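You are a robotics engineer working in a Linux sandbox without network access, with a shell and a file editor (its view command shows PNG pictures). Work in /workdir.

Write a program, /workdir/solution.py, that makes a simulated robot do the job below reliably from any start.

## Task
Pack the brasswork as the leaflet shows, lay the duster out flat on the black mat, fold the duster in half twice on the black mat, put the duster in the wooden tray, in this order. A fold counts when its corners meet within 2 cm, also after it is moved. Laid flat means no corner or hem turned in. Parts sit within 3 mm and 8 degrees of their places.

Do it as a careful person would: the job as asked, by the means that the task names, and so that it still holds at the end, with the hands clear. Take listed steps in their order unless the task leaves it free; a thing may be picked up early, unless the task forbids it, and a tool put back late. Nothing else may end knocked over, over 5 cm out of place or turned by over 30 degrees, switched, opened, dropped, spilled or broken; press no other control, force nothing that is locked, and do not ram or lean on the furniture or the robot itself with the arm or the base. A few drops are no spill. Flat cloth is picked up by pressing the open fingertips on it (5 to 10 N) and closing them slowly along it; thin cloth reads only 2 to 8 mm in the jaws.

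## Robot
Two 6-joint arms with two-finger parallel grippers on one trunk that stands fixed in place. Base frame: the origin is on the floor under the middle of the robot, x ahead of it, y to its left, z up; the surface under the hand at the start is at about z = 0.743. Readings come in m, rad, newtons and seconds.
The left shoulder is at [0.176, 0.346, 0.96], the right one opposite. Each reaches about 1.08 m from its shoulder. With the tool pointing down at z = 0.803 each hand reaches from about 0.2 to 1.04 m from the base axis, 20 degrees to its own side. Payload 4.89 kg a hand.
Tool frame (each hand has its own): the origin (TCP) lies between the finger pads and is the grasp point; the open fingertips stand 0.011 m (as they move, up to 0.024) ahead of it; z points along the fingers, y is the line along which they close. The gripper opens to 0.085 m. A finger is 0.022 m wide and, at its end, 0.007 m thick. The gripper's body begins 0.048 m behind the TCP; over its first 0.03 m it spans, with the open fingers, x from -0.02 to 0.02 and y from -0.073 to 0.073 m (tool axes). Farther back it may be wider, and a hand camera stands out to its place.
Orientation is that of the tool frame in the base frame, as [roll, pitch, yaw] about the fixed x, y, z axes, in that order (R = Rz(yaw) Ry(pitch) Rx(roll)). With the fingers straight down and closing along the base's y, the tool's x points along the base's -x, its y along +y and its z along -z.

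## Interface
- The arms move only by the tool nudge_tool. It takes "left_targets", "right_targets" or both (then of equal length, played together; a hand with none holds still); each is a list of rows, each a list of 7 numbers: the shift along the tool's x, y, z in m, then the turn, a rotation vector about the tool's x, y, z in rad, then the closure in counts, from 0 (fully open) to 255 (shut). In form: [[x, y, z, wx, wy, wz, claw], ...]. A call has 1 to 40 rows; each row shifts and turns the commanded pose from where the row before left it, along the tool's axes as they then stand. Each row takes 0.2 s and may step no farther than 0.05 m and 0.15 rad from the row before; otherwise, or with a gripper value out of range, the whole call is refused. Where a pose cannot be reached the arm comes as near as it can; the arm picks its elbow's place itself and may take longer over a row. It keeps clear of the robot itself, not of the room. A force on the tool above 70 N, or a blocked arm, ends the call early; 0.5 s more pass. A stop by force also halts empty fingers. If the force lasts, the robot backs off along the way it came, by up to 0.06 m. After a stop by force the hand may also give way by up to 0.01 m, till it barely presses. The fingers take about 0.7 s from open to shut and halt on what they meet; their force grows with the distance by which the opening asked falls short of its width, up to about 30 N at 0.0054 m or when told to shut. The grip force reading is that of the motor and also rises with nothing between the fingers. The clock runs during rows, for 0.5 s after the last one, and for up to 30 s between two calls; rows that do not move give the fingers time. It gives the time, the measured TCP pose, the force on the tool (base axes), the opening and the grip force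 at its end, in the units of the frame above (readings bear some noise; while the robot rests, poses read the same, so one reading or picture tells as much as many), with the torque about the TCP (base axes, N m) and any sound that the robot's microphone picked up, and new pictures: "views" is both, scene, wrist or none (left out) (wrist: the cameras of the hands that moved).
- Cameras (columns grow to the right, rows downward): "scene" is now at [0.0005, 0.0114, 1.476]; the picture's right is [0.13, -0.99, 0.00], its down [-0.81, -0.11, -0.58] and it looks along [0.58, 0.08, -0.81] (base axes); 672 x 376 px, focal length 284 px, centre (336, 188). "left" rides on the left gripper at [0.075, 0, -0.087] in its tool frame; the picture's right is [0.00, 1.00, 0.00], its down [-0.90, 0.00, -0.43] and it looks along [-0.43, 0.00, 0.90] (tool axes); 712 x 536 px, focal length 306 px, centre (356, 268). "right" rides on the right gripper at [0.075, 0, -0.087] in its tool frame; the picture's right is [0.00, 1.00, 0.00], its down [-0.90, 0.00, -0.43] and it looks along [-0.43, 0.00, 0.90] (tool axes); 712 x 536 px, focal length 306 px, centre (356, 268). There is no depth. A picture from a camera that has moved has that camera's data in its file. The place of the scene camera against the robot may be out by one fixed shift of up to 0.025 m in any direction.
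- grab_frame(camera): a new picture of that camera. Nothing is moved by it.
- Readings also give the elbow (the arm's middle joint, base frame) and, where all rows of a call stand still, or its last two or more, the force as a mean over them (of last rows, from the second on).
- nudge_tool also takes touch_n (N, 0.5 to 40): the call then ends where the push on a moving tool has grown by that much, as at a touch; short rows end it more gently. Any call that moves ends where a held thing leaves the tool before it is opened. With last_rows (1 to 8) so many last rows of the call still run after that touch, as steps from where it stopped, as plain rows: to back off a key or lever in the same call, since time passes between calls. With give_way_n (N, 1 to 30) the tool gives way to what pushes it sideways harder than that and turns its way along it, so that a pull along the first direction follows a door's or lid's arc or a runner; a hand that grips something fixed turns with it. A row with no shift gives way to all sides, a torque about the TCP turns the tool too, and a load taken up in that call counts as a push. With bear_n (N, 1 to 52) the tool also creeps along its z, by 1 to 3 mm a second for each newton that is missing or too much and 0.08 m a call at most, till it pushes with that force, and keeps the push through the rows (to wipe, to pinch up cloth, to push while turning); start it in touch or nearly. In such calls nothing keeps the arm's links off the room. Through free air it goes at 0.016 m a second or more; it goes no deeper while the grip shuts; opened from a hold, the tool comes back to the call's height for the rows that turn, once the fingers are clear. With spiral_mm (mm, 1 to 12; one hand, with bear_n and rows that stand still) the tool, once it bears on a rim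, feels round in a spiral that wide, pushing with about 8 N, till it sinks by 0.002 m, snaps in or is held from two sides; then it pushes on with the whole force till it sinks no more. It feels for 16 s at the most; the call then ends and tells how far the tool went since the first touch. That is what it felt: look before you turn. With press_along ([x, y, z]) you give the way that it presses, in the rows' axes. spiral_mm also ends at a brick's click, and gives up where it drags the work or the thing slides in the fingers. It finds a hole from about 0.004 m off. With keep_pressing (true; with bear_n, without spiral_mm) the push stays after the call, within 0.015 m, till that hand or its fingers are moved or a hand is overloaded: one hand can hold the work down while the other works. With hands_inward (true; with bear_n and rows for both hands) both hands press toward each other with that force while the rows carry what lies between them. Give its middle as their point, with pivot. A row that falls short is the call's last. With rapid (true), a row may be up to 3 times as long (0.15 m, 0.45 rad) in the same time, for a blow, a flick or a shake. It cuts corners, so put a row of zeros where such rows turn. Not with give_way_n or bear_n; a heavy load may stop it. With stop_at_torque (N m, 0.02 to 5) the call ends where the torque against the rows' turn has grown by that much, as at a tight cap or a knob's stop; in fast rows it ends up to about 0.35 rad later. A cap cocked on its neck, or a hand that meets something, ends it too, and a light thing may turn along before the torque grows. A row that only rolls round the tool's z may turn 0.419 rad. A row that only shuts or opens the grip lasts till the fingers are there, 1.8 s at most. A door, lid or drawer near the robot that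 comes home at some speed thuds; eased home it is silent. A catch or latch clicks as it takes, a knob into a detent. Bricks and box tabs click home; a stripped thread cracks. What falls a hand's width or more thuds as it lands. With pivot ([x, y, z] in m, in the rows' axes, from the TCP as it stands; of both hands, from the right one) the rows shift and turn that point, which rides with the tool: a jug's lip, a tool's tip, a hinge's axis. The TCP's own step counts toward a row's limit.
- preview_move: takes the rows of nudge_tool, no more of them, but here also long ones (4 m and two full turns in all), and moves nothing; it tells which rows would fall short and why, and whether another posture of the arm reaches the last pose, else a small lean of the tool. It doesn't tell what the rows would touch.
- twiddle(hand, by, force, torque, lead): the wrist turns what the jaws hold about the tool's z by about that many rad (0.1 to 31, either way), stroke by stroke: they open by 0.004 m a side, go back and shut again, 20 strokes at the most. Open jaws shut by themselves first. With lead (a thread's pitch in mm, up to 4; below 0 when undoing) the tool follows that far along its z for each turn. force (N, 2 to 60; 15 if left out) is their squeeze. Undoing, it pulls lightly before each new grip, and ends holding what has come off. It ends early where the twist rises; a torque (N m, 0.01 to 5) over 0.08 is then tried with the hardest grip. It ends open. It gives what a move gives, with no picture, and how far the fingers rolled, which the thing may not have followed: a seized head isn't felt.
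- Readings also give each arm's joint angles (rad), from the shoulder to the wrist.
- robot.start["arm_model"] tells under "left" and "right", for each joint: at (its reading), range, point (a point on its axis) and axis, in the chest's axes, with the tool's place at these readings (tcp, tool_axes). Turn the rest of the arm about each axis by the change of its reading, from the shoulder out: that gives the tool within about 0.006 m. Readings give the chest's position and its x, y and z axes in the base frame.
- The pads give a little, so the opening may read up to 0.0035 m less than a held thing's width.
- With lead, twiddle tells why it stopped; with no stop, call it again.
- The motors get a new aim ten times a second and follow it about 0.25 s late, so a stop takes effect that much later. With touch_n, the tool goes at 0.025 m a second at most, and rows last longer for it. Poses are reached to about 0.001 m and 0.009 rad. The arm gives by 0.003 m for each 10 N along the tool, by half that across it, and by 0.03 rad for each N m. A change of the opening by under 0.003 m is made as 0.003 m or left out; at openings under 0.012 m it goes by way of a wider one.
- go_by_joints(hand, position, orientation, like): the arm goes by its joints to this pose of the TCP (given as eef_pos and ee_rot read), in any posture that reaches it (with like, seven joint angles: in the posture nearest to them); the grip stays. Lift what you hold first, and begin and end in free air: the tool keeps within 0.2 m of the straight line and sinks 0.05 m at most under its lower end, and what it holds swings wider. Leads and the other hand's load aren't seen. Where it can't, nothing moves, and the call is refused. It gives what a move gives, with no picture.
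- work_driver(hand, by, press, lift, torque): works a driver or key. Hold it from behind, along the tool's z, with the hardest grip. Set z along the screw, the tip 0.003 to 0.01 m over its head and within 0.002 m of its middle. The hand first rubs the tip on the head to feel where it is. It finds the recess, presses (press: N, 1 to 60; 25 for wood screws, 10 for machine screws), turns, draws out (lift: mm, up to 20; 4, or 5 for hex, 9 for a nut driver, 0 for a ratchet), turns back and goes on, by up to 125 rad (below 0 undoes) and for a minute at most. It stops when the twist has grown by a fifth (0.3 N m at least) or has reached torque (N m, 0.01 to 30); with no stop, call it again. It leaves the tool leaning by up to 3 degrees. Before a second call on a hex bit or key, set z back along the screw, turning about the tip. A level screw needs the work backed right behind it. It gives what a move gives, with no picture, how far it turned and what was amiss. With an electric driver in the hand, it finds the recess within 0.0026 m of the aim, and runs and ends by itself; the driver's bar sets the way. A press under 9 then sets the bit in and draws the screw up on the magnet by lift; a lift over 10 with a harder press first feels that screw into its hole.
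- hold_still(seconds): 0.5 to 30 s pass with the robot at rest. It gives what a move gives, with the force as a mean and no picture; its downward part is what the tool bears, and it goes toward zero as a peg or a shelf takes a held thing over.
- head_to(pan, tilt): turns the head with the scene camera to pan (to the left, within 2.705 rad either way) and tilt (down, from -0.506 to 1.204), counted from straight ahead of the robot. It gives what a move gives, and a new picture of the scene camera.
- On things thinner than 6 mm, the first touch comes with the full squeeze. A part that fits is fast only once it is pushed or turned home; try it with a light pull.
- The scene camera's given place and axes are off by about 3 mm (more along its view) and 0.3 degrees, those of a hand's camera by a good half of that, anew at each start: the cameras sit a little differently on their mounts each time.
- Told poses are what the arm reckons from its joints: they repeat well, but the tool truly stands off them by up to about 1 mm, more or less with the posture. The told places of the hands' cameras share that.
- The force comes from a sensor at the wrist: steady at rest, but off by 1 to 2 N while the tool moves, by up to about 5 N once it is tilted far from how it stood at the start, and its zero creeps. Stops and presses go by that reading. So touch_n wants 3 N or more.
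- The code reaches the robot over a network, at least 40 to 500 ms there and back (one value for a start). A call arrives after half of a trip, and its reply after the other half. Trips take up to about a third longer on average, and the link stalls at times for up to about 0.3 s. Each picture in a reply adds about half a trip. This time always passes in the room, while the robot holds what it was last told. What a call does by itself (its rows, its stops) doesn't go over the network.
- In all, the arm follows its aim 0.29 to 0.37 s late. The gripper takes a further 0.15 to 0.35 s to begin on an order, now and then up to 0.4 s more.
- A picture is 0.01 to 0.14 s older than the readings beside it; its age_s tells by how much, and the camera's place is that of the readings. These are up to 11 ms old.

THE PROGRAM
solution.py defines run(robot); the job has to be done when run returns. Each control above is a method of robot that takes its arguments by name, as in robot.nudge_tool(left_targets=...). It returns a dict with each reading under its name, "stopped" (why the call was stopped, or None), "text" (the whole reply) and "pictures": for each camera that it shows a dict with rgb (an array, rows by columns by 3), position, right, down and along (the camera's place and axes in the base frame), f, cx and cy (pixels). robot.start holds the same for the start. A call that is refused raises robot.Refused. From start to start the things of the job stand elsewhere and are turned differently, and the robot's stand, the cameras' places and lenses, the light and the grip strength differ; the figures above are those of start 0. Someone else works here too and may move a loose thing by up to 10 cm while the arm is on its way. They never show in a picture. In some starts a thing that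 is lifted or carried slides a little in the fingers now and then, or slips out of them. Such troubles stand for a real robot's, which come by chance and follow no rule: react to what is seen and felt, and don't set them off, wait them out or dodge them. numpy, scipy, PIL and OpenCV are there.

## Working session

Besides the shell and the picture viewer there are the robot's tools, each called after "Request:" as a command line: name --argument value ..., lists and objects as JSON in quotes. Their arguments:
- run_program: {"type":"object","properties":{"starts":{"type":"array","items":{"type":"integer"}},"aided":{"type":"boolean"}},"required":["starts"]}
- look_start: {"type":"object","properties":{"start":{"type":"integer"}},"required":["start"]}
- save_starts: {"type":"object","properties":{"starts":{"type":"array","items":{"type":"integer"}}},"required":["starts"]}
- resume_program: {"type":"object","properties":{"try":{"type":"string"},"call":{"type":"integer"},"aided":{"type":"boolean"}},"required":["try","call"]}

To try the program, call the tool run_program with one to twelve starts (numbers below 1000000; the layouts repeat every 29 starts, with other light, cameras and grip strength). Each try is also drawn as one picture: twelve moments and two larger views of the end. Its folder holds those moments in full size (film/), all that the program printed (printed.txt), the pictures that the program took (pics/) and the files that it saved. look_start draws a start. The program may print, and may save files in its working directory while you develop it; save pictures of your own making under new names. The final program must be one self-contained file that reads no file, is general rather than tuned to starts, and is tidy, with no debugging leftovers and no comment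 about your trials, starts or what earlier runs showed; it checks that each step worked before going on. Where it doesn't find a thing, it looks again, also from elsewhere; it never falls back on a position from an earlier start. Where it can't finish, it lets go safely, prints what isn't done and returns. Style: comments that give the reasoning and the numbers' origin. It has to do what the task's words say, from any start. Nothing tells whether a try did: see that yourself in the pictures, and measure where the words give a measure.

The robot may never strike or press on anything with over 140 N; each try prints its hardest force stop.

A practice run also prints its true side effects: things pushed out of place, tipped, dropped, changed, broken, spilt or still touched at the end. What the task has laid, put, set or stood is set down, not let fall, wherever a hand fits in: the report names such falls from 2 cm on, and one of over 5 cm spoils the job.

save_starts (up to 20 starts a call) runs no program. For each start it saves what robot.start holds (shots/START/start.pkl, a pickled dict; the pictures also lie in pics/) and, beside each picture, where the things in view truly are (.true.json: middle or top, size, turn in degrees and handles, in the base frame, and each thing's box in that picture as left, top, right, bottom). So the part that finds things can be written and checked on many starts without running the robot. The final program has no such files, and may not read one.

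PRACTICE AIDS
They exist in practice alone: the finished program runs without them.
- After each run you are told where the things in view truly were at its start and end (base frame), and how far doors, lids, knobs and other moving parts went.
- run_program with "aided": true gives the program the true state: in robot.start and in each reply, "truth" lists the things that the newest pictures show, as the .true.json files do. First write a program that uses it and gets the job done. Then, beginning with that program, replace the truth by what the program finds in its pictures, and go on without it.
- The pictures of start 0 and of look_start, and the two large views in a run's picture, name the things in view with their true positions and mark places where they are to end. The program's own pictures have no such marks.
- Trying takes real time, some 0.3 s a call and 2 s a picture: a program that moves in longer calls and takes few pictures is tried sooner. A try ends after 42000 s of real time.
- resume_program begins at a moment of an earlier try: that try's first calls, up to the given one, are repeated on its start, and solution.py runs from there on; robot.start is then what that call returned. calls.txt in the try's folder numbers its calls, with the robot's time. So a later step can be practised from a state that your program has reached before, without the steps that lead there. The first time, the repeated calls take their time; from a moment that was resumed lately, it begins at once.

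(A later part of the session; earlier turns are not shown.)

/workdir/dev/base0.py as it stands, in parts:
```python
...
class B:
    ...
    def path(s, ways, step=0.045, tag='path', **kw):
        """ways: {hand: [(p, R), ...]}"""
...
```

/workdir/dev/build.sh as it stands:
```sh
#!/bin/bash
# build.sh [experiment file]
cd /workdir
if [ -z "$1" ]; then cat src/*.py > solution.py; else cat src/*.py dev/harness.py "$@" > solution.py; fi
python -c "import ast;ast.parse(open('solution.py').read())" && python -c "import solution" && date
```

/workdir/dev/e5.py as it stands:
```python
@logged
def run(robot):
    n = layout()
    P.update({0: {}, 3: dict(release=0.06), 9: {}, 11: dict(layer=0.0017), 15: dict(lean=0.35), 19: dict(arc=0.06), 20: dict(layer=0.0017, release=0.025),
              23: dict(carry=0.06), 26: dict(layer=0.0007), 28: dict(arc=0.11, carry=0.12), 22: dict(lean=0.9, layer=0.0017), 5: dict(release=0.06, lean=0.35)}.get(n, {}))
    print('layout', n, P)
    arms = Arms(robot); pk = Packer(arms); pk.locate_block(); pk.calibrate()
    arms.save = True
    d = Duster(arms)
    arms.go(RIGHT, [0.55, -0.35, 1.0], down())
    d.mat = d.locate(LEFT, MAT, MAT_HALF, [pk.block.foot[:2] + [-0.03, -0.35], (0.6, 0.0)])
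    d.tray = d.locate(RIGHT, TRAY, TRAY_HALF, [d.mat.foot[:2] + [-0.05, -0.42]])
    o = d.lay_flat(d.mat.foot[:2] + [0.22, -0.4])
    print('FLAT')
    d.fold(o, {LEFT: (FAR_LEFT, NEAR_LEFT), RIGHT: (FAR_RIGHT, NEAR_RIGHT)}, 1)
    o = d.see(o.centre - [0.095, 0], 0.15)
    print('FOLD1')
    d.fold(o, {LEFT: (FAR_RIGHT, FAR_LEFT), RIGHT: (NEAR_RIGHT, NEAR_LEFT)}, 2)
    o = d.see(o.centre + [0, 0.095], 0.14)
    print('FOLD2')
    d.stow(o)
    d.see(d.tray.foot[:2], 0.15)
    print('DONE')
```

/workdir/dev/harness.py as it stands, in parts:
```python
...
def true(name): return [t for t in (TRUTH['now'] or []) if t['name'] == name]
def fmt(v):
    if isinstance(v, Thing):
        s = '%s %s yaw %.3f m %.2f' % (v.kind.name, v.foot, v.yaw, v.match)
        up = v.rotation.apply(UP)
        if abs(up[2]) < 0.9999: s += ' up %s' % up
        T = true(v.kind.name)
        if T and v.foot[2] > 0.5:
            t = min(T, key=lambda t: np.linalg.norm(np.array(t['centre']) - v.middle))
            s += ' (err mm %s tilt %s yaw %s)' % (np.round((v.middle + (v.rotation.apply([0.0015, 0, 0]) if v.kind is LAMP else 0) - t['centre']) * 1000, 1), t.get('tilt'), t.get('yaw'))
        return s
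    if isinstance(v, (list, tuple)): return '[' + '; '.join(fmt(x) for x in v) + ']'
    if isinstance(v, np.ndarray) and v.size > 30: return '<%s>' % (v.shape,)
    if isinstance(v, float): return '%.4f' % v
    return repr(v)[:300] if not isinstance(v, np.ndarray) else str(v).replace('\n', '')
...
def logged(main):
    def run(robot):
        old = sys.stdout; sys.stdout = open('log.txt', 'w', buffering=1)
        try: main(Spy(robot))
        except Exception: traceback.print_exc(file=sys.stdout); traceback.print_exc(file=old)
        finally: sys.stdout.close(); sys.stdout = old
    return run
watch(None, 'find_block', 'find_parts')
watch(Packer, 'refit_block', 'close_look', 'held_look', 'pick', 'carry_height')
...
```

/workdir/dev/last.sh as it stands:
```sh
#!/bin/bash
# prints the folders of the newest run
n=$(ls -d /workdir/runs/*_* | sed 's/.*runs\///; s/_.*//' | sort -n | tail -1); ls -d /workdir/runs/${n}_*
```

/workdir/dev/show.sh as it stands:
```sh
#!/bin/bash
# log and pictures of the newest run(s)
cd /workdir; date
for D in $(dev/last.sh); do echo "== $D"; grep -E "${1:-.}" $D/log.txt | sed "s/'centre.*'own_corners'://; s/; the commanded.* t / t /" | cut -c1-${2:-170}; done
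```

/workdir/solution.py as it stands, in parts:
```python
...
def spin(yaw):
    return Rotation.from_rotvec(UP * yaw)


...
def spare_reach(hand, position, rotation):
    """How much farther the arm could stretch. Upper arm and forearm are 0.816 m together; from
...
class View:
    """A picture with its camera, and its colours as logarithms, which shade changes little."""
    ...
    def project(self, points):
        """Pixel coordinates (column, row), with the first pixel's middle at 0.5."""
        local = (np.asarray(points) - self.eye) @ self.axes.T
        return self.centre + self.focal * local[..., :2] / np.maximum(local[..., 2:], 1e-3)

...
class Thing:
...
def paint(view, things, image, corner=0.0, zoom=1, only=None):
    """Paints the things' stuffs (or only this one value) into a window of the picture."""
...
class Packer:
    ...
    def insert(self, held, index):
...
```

Request:
run_program --starts '[0,3,5,9,11,15,19,20,22,23,26,28]' --aided true

```text
start 0: the program ran to its end; ended at 25 s after 11 calls; force stops 0; side effects: none; picture: runs/014_start0/film.png
truly, at the start (base frame, m): engine lamp middle [0.451, 0.706, 0.773], turned -23.0 degrees; safety valve middle [0.416, 0.572, 0.769], turned -5.0 degrees; engine lamp middle [0.548, 0.661, 0.773], turned 61.0 degrees; grease cup middle [0.426, 0.429, 0.758], turned -166.0 degrees; whistle middle [0.419, 0.487, 0.777], turned -14.0 degrees; grease cup middle [0.464, 0.628, 0.758], turned 4.0 degrees; duster middle [0.765, -0.352, 0.742], its own corners [[0.629, -0.112, 0.744], [0.537, -0.466, 0.755], [0.891, -0.583, 0.737], [0.992, -0.216, 0.741]], 100% lying open; black mat top [0.535, 0.1, 0.743], turned 90.0 degrees; brass tray top [0.456, -0.332, 0.745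], turned -86.0 degrees; wooden tray middle [0.456, -0.332, 0.754], turned -86.0 degrees; carrying block middle [0.57, 0.495, 0.752], turned -90.0 degrees
truly, at the end (base frame, m): engine lamp middle [0.451, 0.706, 0.773], turned -23.0 degrees; safety valve middle [0.416, 0.572, 0.769], turned -5.0 degrees; engine lamp middle [0.548, 0.661, 0.773], turned 61.0 degrees; grease cup middle [0.426, 0.429, 0.758], turned -166.0 degrees; whistle middle [0.419, 0.487, 0.777], turned -14.0 degrees; grease cup middle [0.464, 0.628, 0.758], turned 4.0 degrees; duster middle [0.765, -0.352, 0.742], its own corners [[0.629, -0.112, 0.744], [0.537, -0.466, 0.755], [0.891, -0.583, 0.737], [0.992, -0.216, 0.741]], 100% lying open; black mat top [0.535, 0.1, 0.743], turned 90.0 degrees; brass tray top [0.456, -0.332, 0.745], turned -86.0 degrees; wooden tray middle [0.456, -0.332, 0.754], turned -86.0 degrees
Traceback (most recent call last):
  File "solution.py", line 1183, in run
    try: main(Spy(robot))
         ~~~~^^^^^^^^^^^^
  File "solution.py", line 1241, in run
    d.mat = d.locate(LEFT, MAT, MAT_HALF, [pk.block.foot[:2] + [-0.03, -0.35], (0.6, 0.0)])
            ~~~~~~~~^^^^^^^^^^^^^^^^^^^^^^^^^^^^^^^^^^^^^^^^^^^^^^^^^^^^^^^^^^^^^^^^^^^^^^^
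  File "solution.py", line 1177, in wrapper
    r = _f(*a, **k); print(_n.upper(), fmt(r), after(*a) if after else ''); return r
                                       ~~~^^^
  File "solution.py", line 1166, in fmt
    t = min(T, key=lambda t: np.linalg.norm(np.array(t['centre']) - v.middle))
  File "solution.py", line 1166, in <lambda>
    t = min(T, key=lambda t: np.linalg.norm(np.array(t['centre']) - v.middle))
                                                     ~^^^^^^^^^^
KeyError: 'centre'

start 3: the program ran to its end; ended at 20 s after 11 calls; force stops 0; side effects: none; picture: runs/014_start3/film.png
truly, at the start (base frame, m): engine lamp middle [0.457, 0.478, 0.773], turned 55.0 degrees; safety valve middle [0.526, 0.327, 0.769], turned -65.0 degrees; engine lamp middle [0.563, 0.391, 0.773], turned -72.0 degrees; grease cup middle [0.466, 0.363, 0.758], turned 162.0 degrees; whistle middle [0.647, 0.521, 0.777], turned 7.0 degrees; grease cup middle [0.553, 0.446, 0.758], turned 82.0 degrees; duster middle [0.901, -0.423, 0.741], its own corners [[0.705, -0.227, 0.744], [0.709, -0.61, 0.741], [1.088, -0.612, 0.741], [1.084, -0.23, 0.741]], 100% lying open; black mat top [0.635, 0.0, 0.743], turned 90.0 degrees; brass tray top [0.559, -0.461, 0.745], turned -85.0 degrees; carrying block middle [0.67, 0.395, 0.752], turned -90.0 degrees; leaflet middle [0.975, 0.382, 0.873], turned -90.0 degrees; wooden tray middle [0.559, -0.461, 0.754], turned -85.0 degrees
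truly, at the end (base frame, m): engine lamp middle [0.457, 0.478, 0.773], turned 55.0 degrees; safety valve middle [0.526, 0.327, 0.769], turned -65.0 degrees; engine lamp middle [0.563, 0.391, 0.773], turned -72.0 degrees; grease cup middle [0.466, 0.363, 0.758], turned 162.0 degrees; whistle middle [0.647, 0.521, 0.777], turned 7.0 degrees; grease cup middle [0.553, 0.446, 0.758], turned 82.0 degrees; duster middle [0.901, -0.423, 0.741], its own corners [[0.705, -0.227, 0.744], [0.709, -0.61, 0.741], [1.088, -0.612, 0.741], [1.084, -0.23, 0.741]], 100% lying open; black mat top [0.635, 0.0, 0.743], turned 90.0 degrees; brass tray top [0.559, -0.461, 0.745], turned -85.0 degrees; wooden tray middle [0.559, -0.461, 0.754], turned -85.0 degrees
Traceback (most recent call last):
  File "solution.py", line 1183, in run
    try: main(Spy(robot))
         ~~~~^^^^^^^^^^^^
  File "solution.py", line 1241, in run
    d.mat = d.locate(LEFT, MAT, MAT_HALF, [pk.block.foot[:2] + [-0.03, -0.35], (0.6, 0.0)])
            ~~~~~~~~^^^^^^^^^^^^^^^^^^^^^^^^^^^^^^^^^^^^^^^^^^^^^^^^^^^^^^^^^^^^^^^^^^^^^^^
  File "solution.py", line 1177, in wrapper
    r = _f(*a, **k); print(_n.upper(), fmt(r), after(*a) if after else ''); return r
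                                       ~~~^^^
  File "solution.py", line 1166, in fmt
    t = min(T, key=lambda t: np.linalg.norm(np.array(t['centre']) - v.middle))
  File "solution.py", line 1166, in <lambda>
    t = min(T, key=lambda t: np.linalg.norm(np.array(t['centre']) - v.middle))
                                                     ~^^^^^^^^^^
KeyError: 'centre'

start 5: the program ran to its end; ended at 23 s after 11 calls; force stops 0; side effects: none; picture: runs/014_start5/film.png
truly, at the start (base frame, m): engine lamp middle [0.476, 0.605, 0.773], turned 166.0 degrees; safety valve middle [0.485, 0.67, 0.769], turned 98.0 degrees; engine lamp middle [0.546, 0.454, 0.773], turned -94.0 degrees; grease cup middle [0.519, 0.519, 0.758], turned 114.0 degrees; whistle middle [0.541, 0.563, 0.777], turned 88.0 degrees; grease cup middle [0.465, 0.459, 0.758], turned 141.0 degrees; duster middle [0.833, -0.337, 0.745], its own corners [[0.63, -0.171, 0.744], [0.649, -0.521, 0.741], [1.027, -0.516, 0.741], [1.006, -0.137, 0.741]], 100% lying open; black mat top [0.635, 0.1, 0.743], turned 90.0 degrees; brass tray top [0.57, -0.32, 0.745], turned -90.0 degrees; wooden tray middle [0.57, -0.32, 0.754], turned -90.0 degrees
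truly, at the end (base frame, m): engine lamp middle [0.476, 0.605, 0.773], turned 166.0 degrees; safety valve middle [0.485, 0.67, 0.769], turned 98.0 degrees; engine lamp middle [0.546, 0.454, 0.773], turned -94.0 degrees; grease cup middle [0.519, 0.519, 0.758], turned 114.0 degrees; whistle middle [0.541, 0.563, 0.777], turned 88.0 degrees; grease cup middle [0.465, 0.459, 0.758], turned 141.0 degrees; duster middle [0.833, -0.337, 0.745], its own corners [[0.63, -0.171, 0.744], [0.649, -0.521, 0.741], [1.027, -0.516, 0.741], [1.006, -0.137, 0.741]], 100% lying open; black mat top [0.635, 0.1, 0.743], turned 90.0 degrees; brass tray top [0.57, -0.32, 0.745], turned -90.0 degrees; wooden tray middle [0.57, -0.32, 0.754], turned -90.0 degrees
Traceback (most recent call last):
  File "solution.py", line 1183, in run
    try: main(Spy(robot))
         ~~~~^^^^^^^^^^^^
  File "solution.py", line 1241, in run
    d.mat = d.locate(LEFT, MAT, MAT_HALF, [pk.block.foot[:2] + [-0.03, -0.35], (0.6, 0.0)])
            ~~~~~~~~^^^^^^^^^^^^^^^^^^^^^^^^^^^^^^^^^^^^^^^^^^^^^^^^^^^^^^^^^^^^^^^^^^^^^^^
  File "solution.py", line 1177, in wrapper
    r = _f(*a, **k); print(_n.upper(), fmt(r), after(*a) if after else ''); return r
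                                       ~~~^^^
  File "solution.py", line 1166, in fmt
    t = min(T, key=lambda t: np.linalg.norm(np.array(t['centre']) - v.middle))
  File "solution.py", line 1166, in <lambda>
    t = min(T, key=lambda t: np.linalg.norm(np.array(t['centre']) - v.middle))
                                                     ~^^^^^^^^^^
KeyError: 'centre'

start 9: the program ran to its end; ended at 21 s after 11 calls; force stops 0; side effects: none; picture: runs/014_start9/film.png
truly, at the start (base frame, m): engine lamp middle [0.421, 0.66, 0.773], turned 98.0 degrees; safety valve middle [0.392, 0.568, 0.769], turned 82.0 degrees; engine lamp middle [0.418, 0.438, 0.773], turned 93.0 degrees; grease cup middle [0.426, 0.496, 0.758], turned 85.0 degrees; whistle middle [0.33, 0.421, 0.777], turned 167.0 degrees; grease cup middle [0.318, 0.478, 0.758], turned -70.0 degrees; duster middle [0.695, -0.319, 0.745], its own corners [[0.501, -0.133, 0.744], [0.502, -0.489, 0.741], [0.878, -0.511, 0.741], [0.879, -0.128, 0.741]], 100% lying open; black mat top [0.485, 0.1, 0.743], turned 90.0 degrees; brass tray top [0.42, -0.32, 0.745], turned -90.0 degrees; leaflet middle [0.801, 0.444, 0.873], turned -83.0 degrees; wooden tray middle [0.42, -0.32, 0.754], turned -90.0 degrees; carrying block middle [0.52, 0.495, 0.752], turned -90.0 degrees
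truly, at the end (base frame, m): engine lamp middle [0.421, 0.66, 0.773], turned 98.0 degrees; safety valve middle [0.392, 0.568, 0.769], turned 82.0 degrees; engine lamp middle [0.418, 0.438, 0.773], turned 93.0 degrees; grease cup middle [0.426, 0.496, 0.758], turned 85.0 degrees; whistle middle [0.33, 0.421, 0.777], turned 167.0 degrees; grease cup middle [0.318, 0.478, 0.758], turned -70.0 degrees; duster middle [0.695, -0.319, 0.745], its own corners [[0.501, -0.133, 0.744], [0.502, -0.489, 0.741], [0.878, -0.511, 0.741], [0.879, -0.128, 0.741]], 100% lying open; black mat top [0.485, 0.1, 0.743], turned 90.0 degrees; brass tray top [0.42, -0.32, 0.745], turned -90.0 degrees; wooden tray middle [0.42, -0.32, 0.754], turned -90.0 degrees
Traceback (most recent call last):
  File "solution.py", line 1183, in run
    try: main(Spy(robot))
         ~~~~^^^^^^^^^^^^
  File "solution.py", line 1241, in run
    d.mat = d.locate(LEFT, MAT, MAT_HALF, [pk.block.foot[:2] + [-0.03, -0.35], (0.6, 0.0)])
            ~~~~~~~~^^^^^^^^^^^^^^^^^^^^^^^^^^^^^^^^^^^^^^^^^^^^^^^^^^^^^^^^^^^^^^^^^^^^^^^
  File "solution.py", line 1177, in wrapper
    r = _f(*a, **k); print(_n.upper(), fmt(r), after(*a) if after else ''); return r
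                                       ~~~^^^
  File "solution.py", line 1166, in fmt
    t = min(T, key=lambda t: np.linalg.norm(np.array(t['centre']) - v.middle))
  File "solution.py", line 1166, in <lambda>
    t = min(T, key=lambda t: np.linalg.norm(np.array(t['centre']) - v.middle))
                                                     ~^^^^^^^^^^
KeyError: 'centre'

start 11: the program ran to its end; ended at 19 s after 11 calls; force stops 0; side effects: none; picture: runs/014_start11/film.png
truly, at the start (base frame, m): engine lamp middle [0.53, 0.639, 0.773], turned 37.0 degrees; safety valve middle [0.438, 0.368, 0.769], turned 167.0 degrees; engine lamp middle [0.613, 0.576, 0.773], turned 6.0 degrees; grease cup middle [0.551, 0.468, 0.758], turned 115.0 degrees; whistle middle [0.535, 0.359, 0.777], turned -116.0 degrees; grease cup middle [0.447, 0.5, 0.758], turned -77.0 degrees; duster middle [0.864, -0.415, 0.742], its own corners [[0.739, -0.169, 0.744], [0.632, -0.525, 0.767], [0.979, -0.643, 0.716], [1.097, -0.29, 0.741]], 100% lying open; black mat top [0.635, 0.05, 0.743], turned 90.0 degrees; brass tray top [0.56, -0.388, 0.745], turned -91.0 degrees; carrying block middle [0.67, 0.445, 0.752], turned -90.0 degrees; wooden tray middle [0.56, -0.388, 0.754], turned -91.0 degrees; leaflet middle [0.958, 0.415, 0.873], turned -90.0 degrees
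truly, at the end (base frame, m): engine lamp middle [0.53, 0.639, 0.773], turned 37.0 degrees; safety valve middle [0.438, 0.368, 0.769], turned 167.0 degrees; engine lamp middle [0.613, 0.576, 0.773], turned 6.0 degrees; grease cup middle [0.551, 0.468, 0.758], turned 115.0 degrees; whistle middle [0.535, 0.359, 0.777], turned -116.0 degrees; grease cup middle [0.447, 0.5, 0.758], turned -77.0 degrees; duster middle [0.864, -0.415, 0.742], its own corners [[0.739, -0.169, 0.744], [0.632, -0.525, 0.767], [0.979, -0.643, 0.716], [1.097, -0.29, 0.741]], 100% lying open; black mat top [0.635, 0.05, 0.743], turned 90.0 degrees; brass tray top [0.56, -0.388, 0.745], turned -91.0 degrees; wooden tray middle [0.56, -0.388, 0.754], turned -91.0 degrees
Traceback (most recent call last):
  File "solution.py", line 1183, in run
    try: main(Spy(robot))
         ~~~~^^^^^^^^^^^^
  File "solution.py", line 1241, in run
    d.mat = d.locate(LEFT, MAT, MAT_HALF, [pk.block.foot[:2] + [-0.03, -0.35], (0.6, 0.0)])
            ~~~~~~~~^^^^^^^^^^^^^^^^^^^^^^^^^^^^^^^^^^^^^^^^^^^^^^^^^^^^^^^^^^^^^^^^^^^^^^^
  File "solution.py", line 1177, in wrapper
    r = _f(*a, **k); print(_n.upper(), fmt(r), after(*a) if after else ''); return r
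                                       ~~~^^^
  File "solution.py", line 1166, in fmt
    t = min(T, key=lambda t: np.linalg.norm(np.array(t['centre']) - v.middle))
  File "solution.py", line 1166, in <lambda>
    t = min(T, key=lambda t: np.linalg.norm(np.array(t['centre']) - v.middle))
                                                     ~^^^^^^^^^^
KeyError: 'centre'

start 15: the program ran to its end; ended at 20 s after 11 calls; force stops 0; side effects: none; picture: runs/014_start15/film.png
truly, at the start (base frame, m): engine lamp middle [0.482, 0.479, 0.773], turned 91.0 degrees; safety valve middle [0.475, 0.422, 0.769], turned -103.0 degrees; engine lamp middle [0.45, 0.649, 0.773], turned -25.0 degrees; grease cup middle [0.415, 0.421, 0.758], turned -158.0 degrees; whistle middle [0.572, 0.619, 0.777], turned -104.0 degrees; grease cup middle [0.493, 0.537, 0.758], turned -82.0 degrees; duster middle [0.813, -0.326, 0.743], its own corners [[0.579, -0.204, 0.748], [0.675, -0.554, 0.741], [1.041, -0.461, 0.741], [0.94, -0.093, 0.741]], 100% lying open; black mat top [0.585, 0.1, 0.743], turned 90.0 degrees; brass tray top [0.508, -0.343, 0.745], turned -93.0 degrees; carrying block middle [0.62, 0.495, 0.752], turned -90.0 degrees; wooden tray middle [0.508, -0.343, 0.754], turned -93.0 degrees; leaflet middle [0.942, 0.432, 0.873], turned -88.0 degrees
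truly, at the end (base frame, m): engine lamp middle [0.482, 0.479, 0.773], turned 91.0 degrees; safety valve middle [0.475, 0.422, 0.769], turned -103.0 degrees; engine lamp middle [0.45, 0.649, 0.773], turned -25.0 degrees; grease cup middle [0.415, 0.421, 0.758], turned -158.0 degrees; whistle middle [0.572, 0.619, 0.777], turned -104.0 degrees; grease cup middle [0.493, 0.537, 0.758], turned -82.0 degrees; duster middle [0.813, -0.326, 0.743], its own corners [[0.579, -0.204, 0.748], [0.675, -0.554, 0.741], [1.041, -0.461, 0.741], [0.94, -0.093, 0.741]], 100% lying open; black mat top [0.585, 0.1, 0.743], turned 90.0 degrees; brass tray top [0.508, -0.343, 0.745], turned -93.0 degrees; wooden tray middle [0.508, -0.343, 0.754], turned -93.0 degrees
Traceback (most recent call last):
  File "solution.py", line 1183, in run
    try: main(Spy(robot))
         ~~~~^^^^^^^^^^^^
  File "solution.py", line 1241, in run
    d.mat = d.locate(LEFT, MAT, MAT_HALF, [pk.block.foot[:2] + [-0.03, -0.35], (0.6, 0.0)])
            ~~~~~~~~^^^^^^^^^^^^^^^^^^^^^^^^^^^^^^^^^^^^^^^^^^^^^^^^^^^^^^^^^^^^^^^^^^^^^^^
  File "solution.py", line 1177, in wrapper
    r = _f(*a, **k); print(_n.upper(), fmt(r), after(*a) if after else ''); return r
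                                       ~~~^^^
  File "solution.py", line 1166, in fmt
    t = min(T, key=lambda t: np.linalg.norm(np.array(t['centre']) - v.middle))
  File "solution.py", line 1166, in <lambda>
    t = min(T, key=lambda t: np.linalg.norm(np.array(t['centre']) - v.middle))
                                                     ~^^^^^^^^^^
KeyError: 'centre'

start 19: the program ran to its end; ended at 20 s after 11 calls; force stops 0; side effects: none; picture: runs/014_start19/film.png
truly, at the start (base frame, m): engine lamp middle [0.57, 0.479, 0.773], turned 173.0 degrees; safety valve middle [0.466, 0.405, 0.769], turned 52.0 degrees; engine lamp middle [0.53, 0.607, 0.773], turned 13.0 degrees; grease cup middle [0.419, 0.478, 0.758], turned 29.0 degrees; whistle middle [0.56, 0.428, 0.777], turned -68.0 degrees; grease cup middle [0.557, 0.536, 0.758], turned -103.0 degrees; duster middle [0.9, -0.372, 0.741], its own corners [[0.676, -0.209, 0.744], [0.74, -0.586, 0.741], [1.114, -0.53, 0.741], [1.05, -0.153, 0.741]], 100% lying open; black mat top [0.635, 0.05, 0.743], turned 90.0 degrees; brass tray top [0.56, -0.416, 0.745], turned -93.0 degrees; carrying block middle [0.67, 0.445, 0.752], turned -90.0 degrees; leaflet middle [0.938, 0.403, 0.873], turned -75.0 degrees; wooden tray middle [0.56, -0.416, 0.754], turned -93.0 degrees
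truly, at the end (base frame, m): engine lamp middle [0.57, 0.479, 0.773], turned 173.0 degrees; safety valve middle [0.466, 0.405, 0.769], turned 52.0 degrees; engine lamp middle [0.53, 0.607, 0.773], turned 13.0 degrees; grease cup middle [0.419, 0.478, 0.758], turned 29.0 degrees; whistle middle [0.56, 0.428, 0.777], turned -68.0 degrees; grease cup middle [0.557, 0.536, 0.758], turned -103.0 degrees; duster middle [0.9, -0.372, 0.741], its own corners [[0.676, -0.209, 0.744], [0.74, -0.586, 0.741], [1.114, -0.53, 0.741], [1.05, -0.153, 0.741]], 100% lying open; black mat top [0.635, 0.05, 0.743], turned 90.0 degrees; brass tray top [0.56, -0.416, 0.745], turned -93.0 degrees; wooden tray middle [0.56, -0.416, 0.754], turned -93.0 degrees
Traceback (most recent call last):
  File "solution.py", line 1183, in run
    try: main(Spy(robot))
         ~~~~^^^^^^^^^^^^
  File "solution.py", line 1241, in run
    d.mat = d.locate(LEFT, MAT, MAT_HALF, [pk.block.foot[:2] + [-0.03, -0.35], (0.6, 0.0)])
            ~~~~~~~~^^^^^^^^^^^^^^^^^^^^^^^^^^^^^^^^^^^^^^^^^^^^^^^^^^^^^^^^^^^^^^^^^^^^^^^
  File "solution.py", line 1177, in wrapper
    r = _f(*a, **k); print(_n.upper(), fmt(r), after(*a) if after else ''); return r
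                                       ~~~^^^
  File "solution.py", line 1166, in fmt
    t = min(T, key=lambda t: np.linalg.norm(np.array(t['centre']) - v.middle))
  File "solution.py", line 1166, in <lambda>
    t = min(T, key=lambda t: np.linalg.norm(np.array(t['centre']) - v.middle))
                                                     ~^^^^^^^^^^
KeyError: 'centre'

start 20: the program ran to its end; ended at 20 s after 11 calls; force stops 0; side effects: none; picture: runs/014_start20/film.png
truly, at the start (base frame, m): engine lamp middle [0.502, 0.42, 0.773], turned -6.0 degrees; safety valve middle [0.564, 0.425, 0.769], turned 55.0 degrees; engine lamp middle [0.579, 0.587, 0.773], turned 145.0 degrees; grease cup middle [0.446, 0.41, 0.758], turned 60.0 degrees; whistle middle [0.561, 0.368, 0.777], turned -162.0 degrees; grease cup middle [0.478, 0.497, 0.758], turned -121.0 degrees; duster middle [0.851, -0.42, 0.744], its own corners [[0.643, -0.254, 0.762], [0.68, -0.621, 0.74], [1.057, -0.587, 0.741], [1.01, -0.208, 0.741]], 100% lying open; black mat top [0.635, 0.05, 0.743], turned 90.0 degrees; brass tray top [0.57, -0.37, 0.745], turned -90.0 degrees; carrying block middle [0.67, 0.445, 0.752], turned -90.0 degrees; wooden tray middle [0.57, -0.37, 0.754], turned -90.0 degrees; leaflet middle [0.961, 0.447, 0.873], turned -81.0 degrees
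truly, at the end (base frame, m): engine lamp middle [0.502, 0.42, 0.773], turned -6.0 degrees; safety valve middle [0.564, 0.425, 0.769], turned 55.0 degrees; engine lamp middle [0.579, 0.587, 0.773], turned 145.0 degrees; grease cup middle [0.446, 0.41, 0.758], turned 60.0 degrees; whistle middle [0.561, 0.368, 0.777], turned -162.0 degrees; grease cup middle [0.478, 0.497, 0.758], turned -121.0 degrees; duster middle [0.851, -0.42, 0.744], its own corners [[0.643, -0.254, 0.762], [0.68, -0.621, 0.74], [1.057, -0.587, 0.741], [1.01, -0.208, 0.741]], 100% lying open; black mat top [0.635, 0.05, 0.743], turned 90.0 degrees; brass tray top [0.57, -0.37, 0.745], turned -90.0 degrees; wooden tray middle [0.57, -0.37, 0.754], turned -90.0 degrees
Traceback (most recent call last):
  File "solution.py", line 1183, in run
    try: main(Spy(robot))
         ~~~~^^^^^^^^^^^^
  File "solution.py", line 1241, in run
    d.mat = d.locate(LEFT, MAT, MAT_HALF, [pk.block.foot[:2] + [-0.03, -0.35], (0.6, 0.0)])
            ~~~~~~~~^^^^^^^^^^^^^^^^^^^^^^^^^^^^^^^^^^^^^^^^^^^^^^^^^^^^^^^^^^^^^^^^^^^^^^^
  File "solution.py", line 1177, in wrapper
    r = _f(*a, **k); print(_n.upper(), fmt(r), after(*a) if after else ''); return r
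                                       ~~~^^^
  File "solution.py", line 1166, in fmt
    t = min(T, key=lambda t: np.linalg.norm(np.array(t['centre']) - v.middle))
  File "solution.py", line 1166, in <lambda>
    t = min(T, key=lambda t: np.linalg.norm(np.array(t['centre']) - v.middle))
                                                     ~^^^^^^^^^^
KeyError: 'centre'

start 22: the program ran to its end; ended at 25 s after 11 calls; force stops 0; side effects: none; picture: runs/014_start22/film.png
truly, at the start (base frame, m): engine lamp middle [0.412, 0.612, 0.773], turned 100.0 degrees; safety valve middle [0.49, 0.472, 0.769], turned 46.0 degrees; engine lamp middle [0.602, 0.68, 0.773], turned 6.0 degrees; grease cup middle [0.504, 0.402, 0.758], turned 92.0 degrees; whistle middle [0.432, 0.46, 0.777], turned 139.0 degrees; grease cup middle [0.519, 0.641, 0.758], turned 133.0 degrees; duster middle [0.853, -0.321, 0.741], its own corners [[0.652, -0.131, 0.744], [0.666, -0.513, 0.741], [1.044, -0.505, 0.741], [1.031, -0.123, 0.741]], 100% lying open; black mat top [0.585, 0.1, 0.743], turned 90.0 degrees; brass tray top [0.508, -0.35, 0.745], turned -88.0 degrees; wooden tray middle [0.508, -0.35, 0.754], turned -88.0 degrees
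truly, at the end (base frame, m): engine lamp middle [0.412, 0.612, 0.773], turned 100.0 degrees; safety valve middle [0.49, 0.472, 0.769], turned 46.0 degrees; engine lamp middle [0.602, 0.68, 0.773], turned 6.0 degrees; grease cup middle [0.504, 0.402, 0.758], turned 92.0 degrees; whistle middle [0.432, 0.46, 0.777], turned 139.0 degrees; grease cup middle [0.519, 0.641, 0.758], turned 133.0 degrees; duster middle [0.853, -0.321, 0.741], its own corners [[0.652, -0.131, 0.744], [0.666, -0.513, 0.741], [1.044, -0.505, 0.741], [1.031, -0.123, 0.741]], 100% lying open; black mat top [0.585, 0.1, 0.743], turned 90.0 degrees; brass tray top [0.508, -0.35, 0.745], turned -88.0 degrees; wooden tray middle [0.508, -0.35, 0.754], turned -88.0 degrees
Traceback (most recent call last):
  File "solution.py", line 1183, in run
    try: main(Spy(robot))
         ~~~~^^^^^^^^^^^^
  File "solution.py", line 1241, in run
    d.mat = d.locate(LEFT, MAT, MAT_HALF, [pk.block.foot[:2] + [-0.03, -0.35], (0.6, 0.0)])
            ~~~~~~~~^^^^^^^^^^^^^^^^^^^^^^^^^^^^^^^^^^^^^^^^^^^^^^^^^^^^^^^^^^^^^^^^^^^^^^^
  File "solution.py", line 1177, in wrapper
    r = _f(*a, **k); print(_n.upper(), fmt(r), after(*a) if after else ''); return r
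                                       ~~~^^^
  File "solution.py", line 1166, in fmt
    t = min(T, key=lambda t: np.linalg.norm(np.array(t['centre']) - v.middle))
  File "solution.py", line 1166, in <lambda>
    t = min(T, key=lambda t: np.linalg.norm(np.array(t['centre']) - v.middle))
                                                     ~^^^^^^^^^^
KeyError: 'centre'

start 23: the program ran to its end; ended at 19 s after 11 calls; force stops 0; side effects: none; picture: runs/014_start23/film.png
truly, at the start (base frame, m): engine lamp middle [0.514, 0.622, 0.773], turned -114.0 degrees; safety valve middle [0.609, 0.436, 0.769], turned 35.0 degrees; engine lamp middle [0.609, 0.559, 0.773], turned 37.0 degrees; grease cup middle [0.507, 0.494, 0.758], turned 44.0 degrees; whistle middle [0.523, 0.431, 0.777], turned 124.0 degrees; grease cup middle [0.68, 0.632, 0.758], turned 111.0 degrees; duster middle [0.888, -0.383, 0.744], its own corners [[0.718, -0.172, 0.766], [0.679, -0.54, 0.741], [1.054, -0.584, 0.727], [1.087, -0.208, 0.741]], 100% lying open; black mat top [0.685, 0.1, 0.743], turned 90.0 degrees; brass tray top [0.62, -0.32, 0.745], turned -90.0 degrees; wooden tray middle [0.62, -0.32, 0.754], turned -90.0 degrees; carrying block middle [0.72, 0.495, 0.752], turned -90.0 degrees
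truly, at the end (base frame, m): engine lamp middle [0.514, 0.622, 0.773], turned -114.0 degrees; safety valve middle [0.609, 0.436, 0.769], turned 35.0 degrees; engine lamp middle [0.609, 0.559, 0.773], turned 37.0 degrees; grease cup middle [0.507, 0.494, 0.758], turned 44.0 degrees; whistle middle [0.523, 0.431, 0.777], turned 124.0 degrees; grease cup middle [0.68, 0.632, 0.758], turned 111.0 degrees; duster middle [0.888, -0.383, 0.744], its own corners [[0.718, -0.172, 0.766], [0.679, -0.54, 0.741], [1.054, -0.584, 0.727], [1.087, -0.208, 0.741]], 100% lying open; black mat top [0.685, 0.1, 0.743], turned 90.0 degrees; brass tray top [0.62, -0.32, 0.745], turned -90.0 degrees; wooden tray middle [0.62, -0.32, 0.754], turned -90.0 degrees
Traceback (most recent call last):
  File "solution.py", line 1183, in run
    try: main(Spy(robot))
         ~~~~^^^^^^^^^^^^
  File "solution.py", line 1241, in run
    d.mat = d.locate(LEFT, MAT, MAT_HALF, [pk.block.foot[:2] + [-0.03, -0.35], (0.6, 0.0)])
            ~~~~~~~~^^^^^^^^^^^^^^^^^^^^^^^^^^^^^^^^^^^^^^^^^^^^^^^^^^^^^^^^^^^^^^^^^^^^^^^
  File "solution.py", line 1177, in wrapper
    r = _f(*a, **k); print(_n.upper(), fmt(r), after(*a) if after else ''); return r
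                                       ~~~^^^
  File "solution.py", line 1166, in fmt
    t = min(T, key=lambda t: np.linalg.norm(np.array(t['centre']) - v.middle))
  File "solution.py", line 1166, in <lambda>
    t = min(T, key=lambda t: np.linalg.norm(np.array(t['centre']) - v.middle))
                                                     ~^^^^^^^^^^
KeyError: 'centre'

start 26: the program ran to its end; ended at 20 s after 11 calls; force stops 0; side effects: none; picture: runs/014_start26/film.png
truly, at the start (base frame, m): engine lamp middle [0.348, 0.651, 0.773], turned 162.0 degrees; safety valve middle [0.332, 0.441, 0.769], turned -143.0 degrees; engine lamp middle [0.34, 0.513, 0.773], turned 178.0 degrees; grease cup middle [0.526, 0.661, 0.758], turned 102.0 degrees; whistle middle [0.32, 0.578, 0.777], turned 64.0 degrees; grease cup middle [0.401, 0.485, 0.758], turned -1.0 degrees; duster middle [0.722, -0.365, 0.742], its own corners [[0.481, -0.262, 0.746], [0.615, -0.583, 0.703], [0.965, -0.47, 0.741], [0.818, -0.118, 0.741]], 100% lying open; black mat top [0.485, 0.1, 0.743], turned 90.0 degrees; brass tray top [0.42, -0.32, 0.745], turned -90.0 degrees; carrying block middle [0.52, 0.495, 0.752], turned -90.0 degrees; leaflet middle [0.791, 0.487, 0.873], turned -76.0 degrees; wooden tray middle [0.42, -0.32, 0.754], turned -90.0 degrees
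truly, at the end (base frame, m): engine lamp middle [0.348, 0.651, 0.773], turned 162.0 degrees; safety valve middle [0.332, 0.441, 0.769], turned -143.0 degrees; engine lamp middle [0.34, 0.513, 0.773], turned 178.0 degrees; grease cup middle [0.526, 0.661, 0.758], turned 102.0 degrees; whistle middle [0.32, 0.578, 0.777], turned 64.0 degrees; grease cup middle [0.401, 0.485, 0.758], turned -1.0 degrees; duster middle [0.722, -0.365, 0.742], its own corners [[0.481, -0.262, 0.746], [0.615, -0.583, 0.703], [0.965, -0.47, 0.741], [0.818, -0.118, 0.741]], 100% lying open; black mat top [0.485, 0.1, 0.743], turned 90.0 degrees; brass tray top [0.42, -0.32, 0.745], turned -90.0 degrees; wooden tray middle [0.42, -0.32, 0.754], turned -90.0 degrees
Traceback (most recent call last):
  File "solution.py", line 1183, in run
    try: main(Spy(robot))
         ~~~~^^^^^^^^^^^^
  File "solution.py", line 1241, in run
    d.mat = d.locate(LEFT, MAT, MAT_HALF, [pk.block.foot[:2] + [-0.03, -0.35], (0.6, 0.0)])
            ~~~~~~~~^^^^^^^^^^^^^^^^^^^^^^^^^^^^^^^^^^^^^^^^^^^^^^^^^^^^^^^^^^^^^^^^^^^^^^^
  File "solution.py", line 1177, in wrapper
    r = _f(*a, **k); print(_n.upper(), fmt(r), after(*a) if after else ''); return r
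                                       ~~~^^^
  File "solution.py", line 1166, in fmt
    t = min(T, key=lambda t: np.linalg.norm(np.array(t['centre']) - v.middle))
  File "solution.py", line 1166, in <lambda>
    t = min(T, key=lambda t: np.linalg.norm(np.array(t['centre']) - v.middle))
                                                     ~^^^^^^^^^^
KeyError: 'centre'

start 28: the program ran to its end; ended at 22 s after 11 calls; force stops 0; side effects: none; picture: runs/014_start28/film.png
truly, at the start (base frame, m): engine lamp middle [0.383, 0.481, 0.773], turned 29.0 degrees; safety valve middle [0.509, 0.411, 0.769], turned -151.0 degrees; engine lamp middle [0.46, 0.559, 0.773], turned 92.0 degrees; grease cup middle [0.421, 0.352, 0.758], turned -20.0 degrees; whistle middle [0.523, 0.509, 0.777], turned -10.0 degrees; grease cup middle [0.446, 0.423, 0.758], turned -33.0 degrees; duster middle [0.82, -0.419, 0.742], its own corners [[0.708, -0.167, 0.744], [0.583, -0.516, 0.769], [0.923, -0.641, 0.702], [1.059, -0.307, 0.741]], 100% lying open; black mat top [0.585, 0.05, 0.743], turned 90.0 degrees; brass tray top [0.519, -0.387, 0.745], turned -92.0 degrees; carrying block middle [0.62, 0.445, 0.752], turned -90.0 degrees; wooden tray middle [0.519, -0.387, 0.754], turned -92.0 degrees; leaflet middle [0.924, 0.412, 0.873], turned -87.0 degrees
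truly, at the end (base frame, m): engine lamp middle [0.383, 0.481, 0.773], turned 29.0 degrees; safety valve middle [0.509, 0.411, 0.769], turned -151.0 degrees; engine lamp middle [0.46, 0.559, 0.773], turned 92.0 degrees; grease cup middle [0.421, 0.352, 0.758], turned -20.0 degrees; whistle middle [0.523, 0.509, 0.777], turned -10.0 degrees; grease cup middle [0.446, 0.423, 0.758], turned -33.0 degrees; duster middle [0.82, -0.419, 0.742], its own corners [[0.708, -0.167, 0.744], [0.583, -0.516, 0.769], [0.923, -0.641, 0.702], [1.059, -0.307, 0.741]], 100% lying open; black mat top [0.585, 0.05, 0.743], turned 90.0 degrees; brass tray top [0.519, -0.387, 0.745], turned -92.0 degrees; wooden tray middle [0.519, -0.387, 0.754], turned -92.0 degrees
Traceback (most recent call last):
  File "solution.py", line 1183, in run
    try: main(Spy(robot))
         ~~~~^^^^^^^^^^^^
  File "solution.py", line 1241, in run
    d.mat = d.locate(LEFT, MAT, MAT_HALF, [pk.block.foot[:2] + [-0.03, -0.35], (0.6, 0.0)])
            ~~~~~~~~^^^^^^^^^^^^^^^^^^^^^^^^^^^^^^^^^^^^^^^^^^^^^^^^^^^^^^^^^^^^^^^^^^^^^^^
  File "solution.py", line 1177, in wrapper
    r = _f(*a, **k); print(_n.upper(), fmt(r), after(*a) if after else ''); return r
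                                       ~~~^^^
  File "solution.py", line 1166, in fmt
    t = min(T, key=lambda t: np.linalg.norm(np.array(t['centre']) - v.middle))
  File "solution.py", line 1166, in <lambda>
    t = min(T, key=lambda t: np.linalg.norm(np.array(t['centre']) - v.middle))
                                                     ~^^^^^^^^^^
KeyError: 'centre'
```

```bash
cd /workdir; dev/show.sh "DUSTER|FLAT|FOLD|STOP|NOTE|Trouble|Error|TAKE|CAN False|STOW" 200
```

```text
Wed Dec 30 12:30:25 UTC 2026
== /workdir/runs/014_start0
KeyError: 'centre'
== /workdir/runs/014_start11
KeyError: 'centre'
== /workdir/runs/014_start15
KeyError: 'centre'
== /workdir/runs/014_start19
KeyError: 'centre'
== /workdir/runs/014_start20
KeyError: 'centre'
== /workdir/runs/014_start22
KeyError: 'centre'
== /workdir/runs/014_start23
KeyError: 'centre'
== /workdir/runs/014_start26
KeyError: 'centre'
== /workdir/runs/014_start28
KeyError: 'centre'
== /workdir/runs/014_start3
KeyError: 'centre'
== /workdir/runs/014_start5
KeyError: 'centre'
== /workdir/runs/014_start9
KeyError: 'centre'
```

```bash
cd /workdir; python - <<'E'
p='dev/harness.py'; s=open(p).read()
s=s.replace("        T = true(v.kind.name)\n","        T = [dict(t, centre=t.get('centre', t.get('top'))) for t in true(v.kind.name)]\n")
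s=s.replace("traceback.print_exc(file=sys.stdout); traceback.print_exc(file=old)","traceback.print_exc(file=sys.stdout); print('CRASH', sys.exc_info()[1], file=old)")
s=s.replace("        finally: sys.stdout.close()","        finally:\n            if robot.start.get('truth') is not None: robot.head_to(pan=2.6, tilt=-0.4)  # shortens the report\n            sys.stdout.close()")
s=s.replace("sys.stdout.close(); sys.stdout = old","sys.stdout.close(); sys.stdout = old")
open(p,'w').write(s)
E
cat > dev/mock.py <<'E'
"""Kinematic stand-in with flat-shaded pictures: catches plain errors before a real try."""
import sys,os,pickle,json,glob,numpy as np,cv2
sys.path.insert(0,'/workdir'); os.makedirs('/tmp/mock',exist_ok=True); os.chdir('/tmp/mock')
import solution as S
from scipy.spatial.transform import Rotation as R
n=int(sys.argv[1]); st=pickle.load(open(f'/workdir/shots/{n}/start.pkl','rb')); T={}
for f in sorted(glob.glob(f'/workdir/shots/{n}/pics/*.true.json')):
    d=json.load(open(f)); d=d if isinstance(d,list) else d.get('things',d)
    for t in d: T[t['name']]=t
m=np.array(T['black mat']['top']); tr=np.array((T.get('wooden tray') or {'centre':T['brass tray']['top']})['centre'])
class Robot:
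    class Refused(Exception): pass
    def __init__(s):
        s.start=dict(st,truth=list(T.values())); s.s={k:v for k,v in s.start.items() if k!='pictures'}; s.cloth=np.array(T['duster']['own_corners'])[:,:2]; s.stage=0; s.s['text']=''
    def nudge_tool(s,**k):
        for h in('left','right'):
            rows=k.get(h+'_targets')
            if rows is None: continue
            assert 1<=len(rows)<=40
            p=np.array(s.s[h+'_eef_pos']); r=R.from_euler('xyz',s.s[h+'_ee_rot'])
            for w in rows:
                assert np.linalg.norm(w[:3])<=0.05 and np.linalg.norm(w[3:6])<=0.15 and 0<=w[6]<=255,w
                p=p+r.apply(w[:3]); r=r*R.from_rotvec(w[3:6])
                if S.spare_reach(h,p,r)<0: print('REACH',h,p)
            s.s.update({h+'_eef_pos':p.tolist(),h+'_ee_rot':r.as_euler('xyz').tolist(),h+'_finger_gap':max(0.085*(1-w[6]/255),0.003),h+'_mean force':[0,0,0]})
        s.s['time']+=0.2*len(rows or k.get('left_targets'))+0.8; s.s['stopped']=None
        return dict(s.s,pictures={})
    def preview_move(s,**k): return dict(text='ok')
    def head_to(s,**k): return {}
    def grab_frame(s,camera):
        p=np.array(s.s[camera+'_eef_pos']); r=R.from_euler('xyz',s.s[camera+'_ee_rot'])
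        pic=dict(position=p+r.apply([.075,0,-.087]),right=r.apply([0,1,0]),down=r.apply([-.903,0,-.43]),along=r.apply([-.43,0,.903]),f=306.,cx=356,cy=268,rgb=np.full((536,712,3),(82,115,92),np.uint8))
        v=S.View(pic); im=pic['rgb']
        def poly(xy,z,c): cv2.fillConvexPoly(im,np.round(v.project(np.c_[xy,np.full(len(xy),z)])*16-8).astype(np.int32),c,cv2.LINE_AA,4)
        poly(m[:2]+S.SQUARE*S.MAT_HALF,.743,(88,88,92)); poly(tr[:2]+S.SQUARE*.125,.755,(120,85,75))
        b=S.Thing(S.BLOCK,np.r_[m[:2]+[.035,.395],.74],S.spin(0)); l=S.paint(v,[b],np.zeros((536,712),np.uint8)); im[l==S.WOOD]=(130,95,85); im[l==S.HOLE]=(20,30,70)
        poly(s.cloth,.745,(230,190,40)); return dict(pictures={camera:pic},truth=list(T.values()))
rb=Robot(); c=m[:2]+[0,-.035]
def after(name,f):
    g=getattr(S.Duster,name)
    def w(*a,**k): r=g(*a,**k); f(); return r
    setattr(S.Duster,name,w)
def setc(x): rb.cloth=x
after('tow',lambda:setc(c+S.DIAGONALS*.19))
def fo(): rb.stage+=1; setc(c+[-.095,0]+S.DIAGONALS*[.09,.19] if rb.stage==1 else c+[-.095,.095]+S.DIAGONALS*.09)
after('fold',fo); after('stow',lambda:setc(tr[:2]+S.DIAGONALS*.09))
S.run(rb); os.system("grep -E 'REACH|Error|Trouble|line|DONE' log.txt | tail -8 | cut -c1-200; grep -o 't=[0-9.]*' log.txt | tail -1")
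E
dev/build.sh dev/cl.py dev/e5.py; for s in 0 23 26; do python dev/mock.py $s; done
```

```text
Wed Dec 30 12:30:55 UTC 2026
  File "/workdir/dev/mock.py", line 41, in w
  File "/workdir/solution.py", line 1177, in wrapper
  File "/workdir/solution.py", line 1105, in fold
  File "/workdir/solution.py", line 1177, in wrapper
  File "/workdir/solution.py", line 176, in can
  File "/workdir/solution.py", line 1148, in call
    line += ' %s[%d] %s F%s gap %.4f' % (h[0].upper(), len(kw[h + '_targets']), np.array(r[h + '_eef_pos']), r[h + '_contact_force'], r[h + '_finger_gap'])
KeyError: 'left_eef_pos'
t=58.6
CRASH 'left_eef_pos'
  File "/workdir/dev/mock.py", line 41, in w
  File "/workdir/solution.py", line 1177, in wrapper
  File "/workdir/solution.py", line 1105, in fold
  File "/workdir/solution.py", line 1177, in wrapper
  File "/workdir/solution.py", line 176, in can
  File "/workdir/solution.py", line 1148, in call
    line += ' %s[%d] %s F%s gap %.4f' % (h[0].upper(), len(kw[h + '_targets']), np.array(r[h + '_eef_pos']), r[h + '_contact_force'], r[h + '_finger_gap'])
KeyError: 'left_eef_pos'
t=55.0
CRASH 'left_eef_pos'
  File "/workdir/dev/mock.py", line 41, in w
  File "/workdir/solution.py", line 1177, in wrapper
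  File "/workdir/solution.py", line 1105, in fold
  File "/workdir/solution.py", line 1177, in wrapper
  File "/workdir/solution.py", line 176, in can
  File "/workdir/solution.py", line 1148, in call
    line += ' %s[%d] %s F%s gap %.4f' % (h[0].upper(), len(kw[h + '_targets']), np.array(r[h + '_eef_pos']), r[h + '_contact_force'], r[h + '_finger_gap'])
KeyError: 'left_eef_pos'
t=56.0
CRASH 'left_eef_pos'
```

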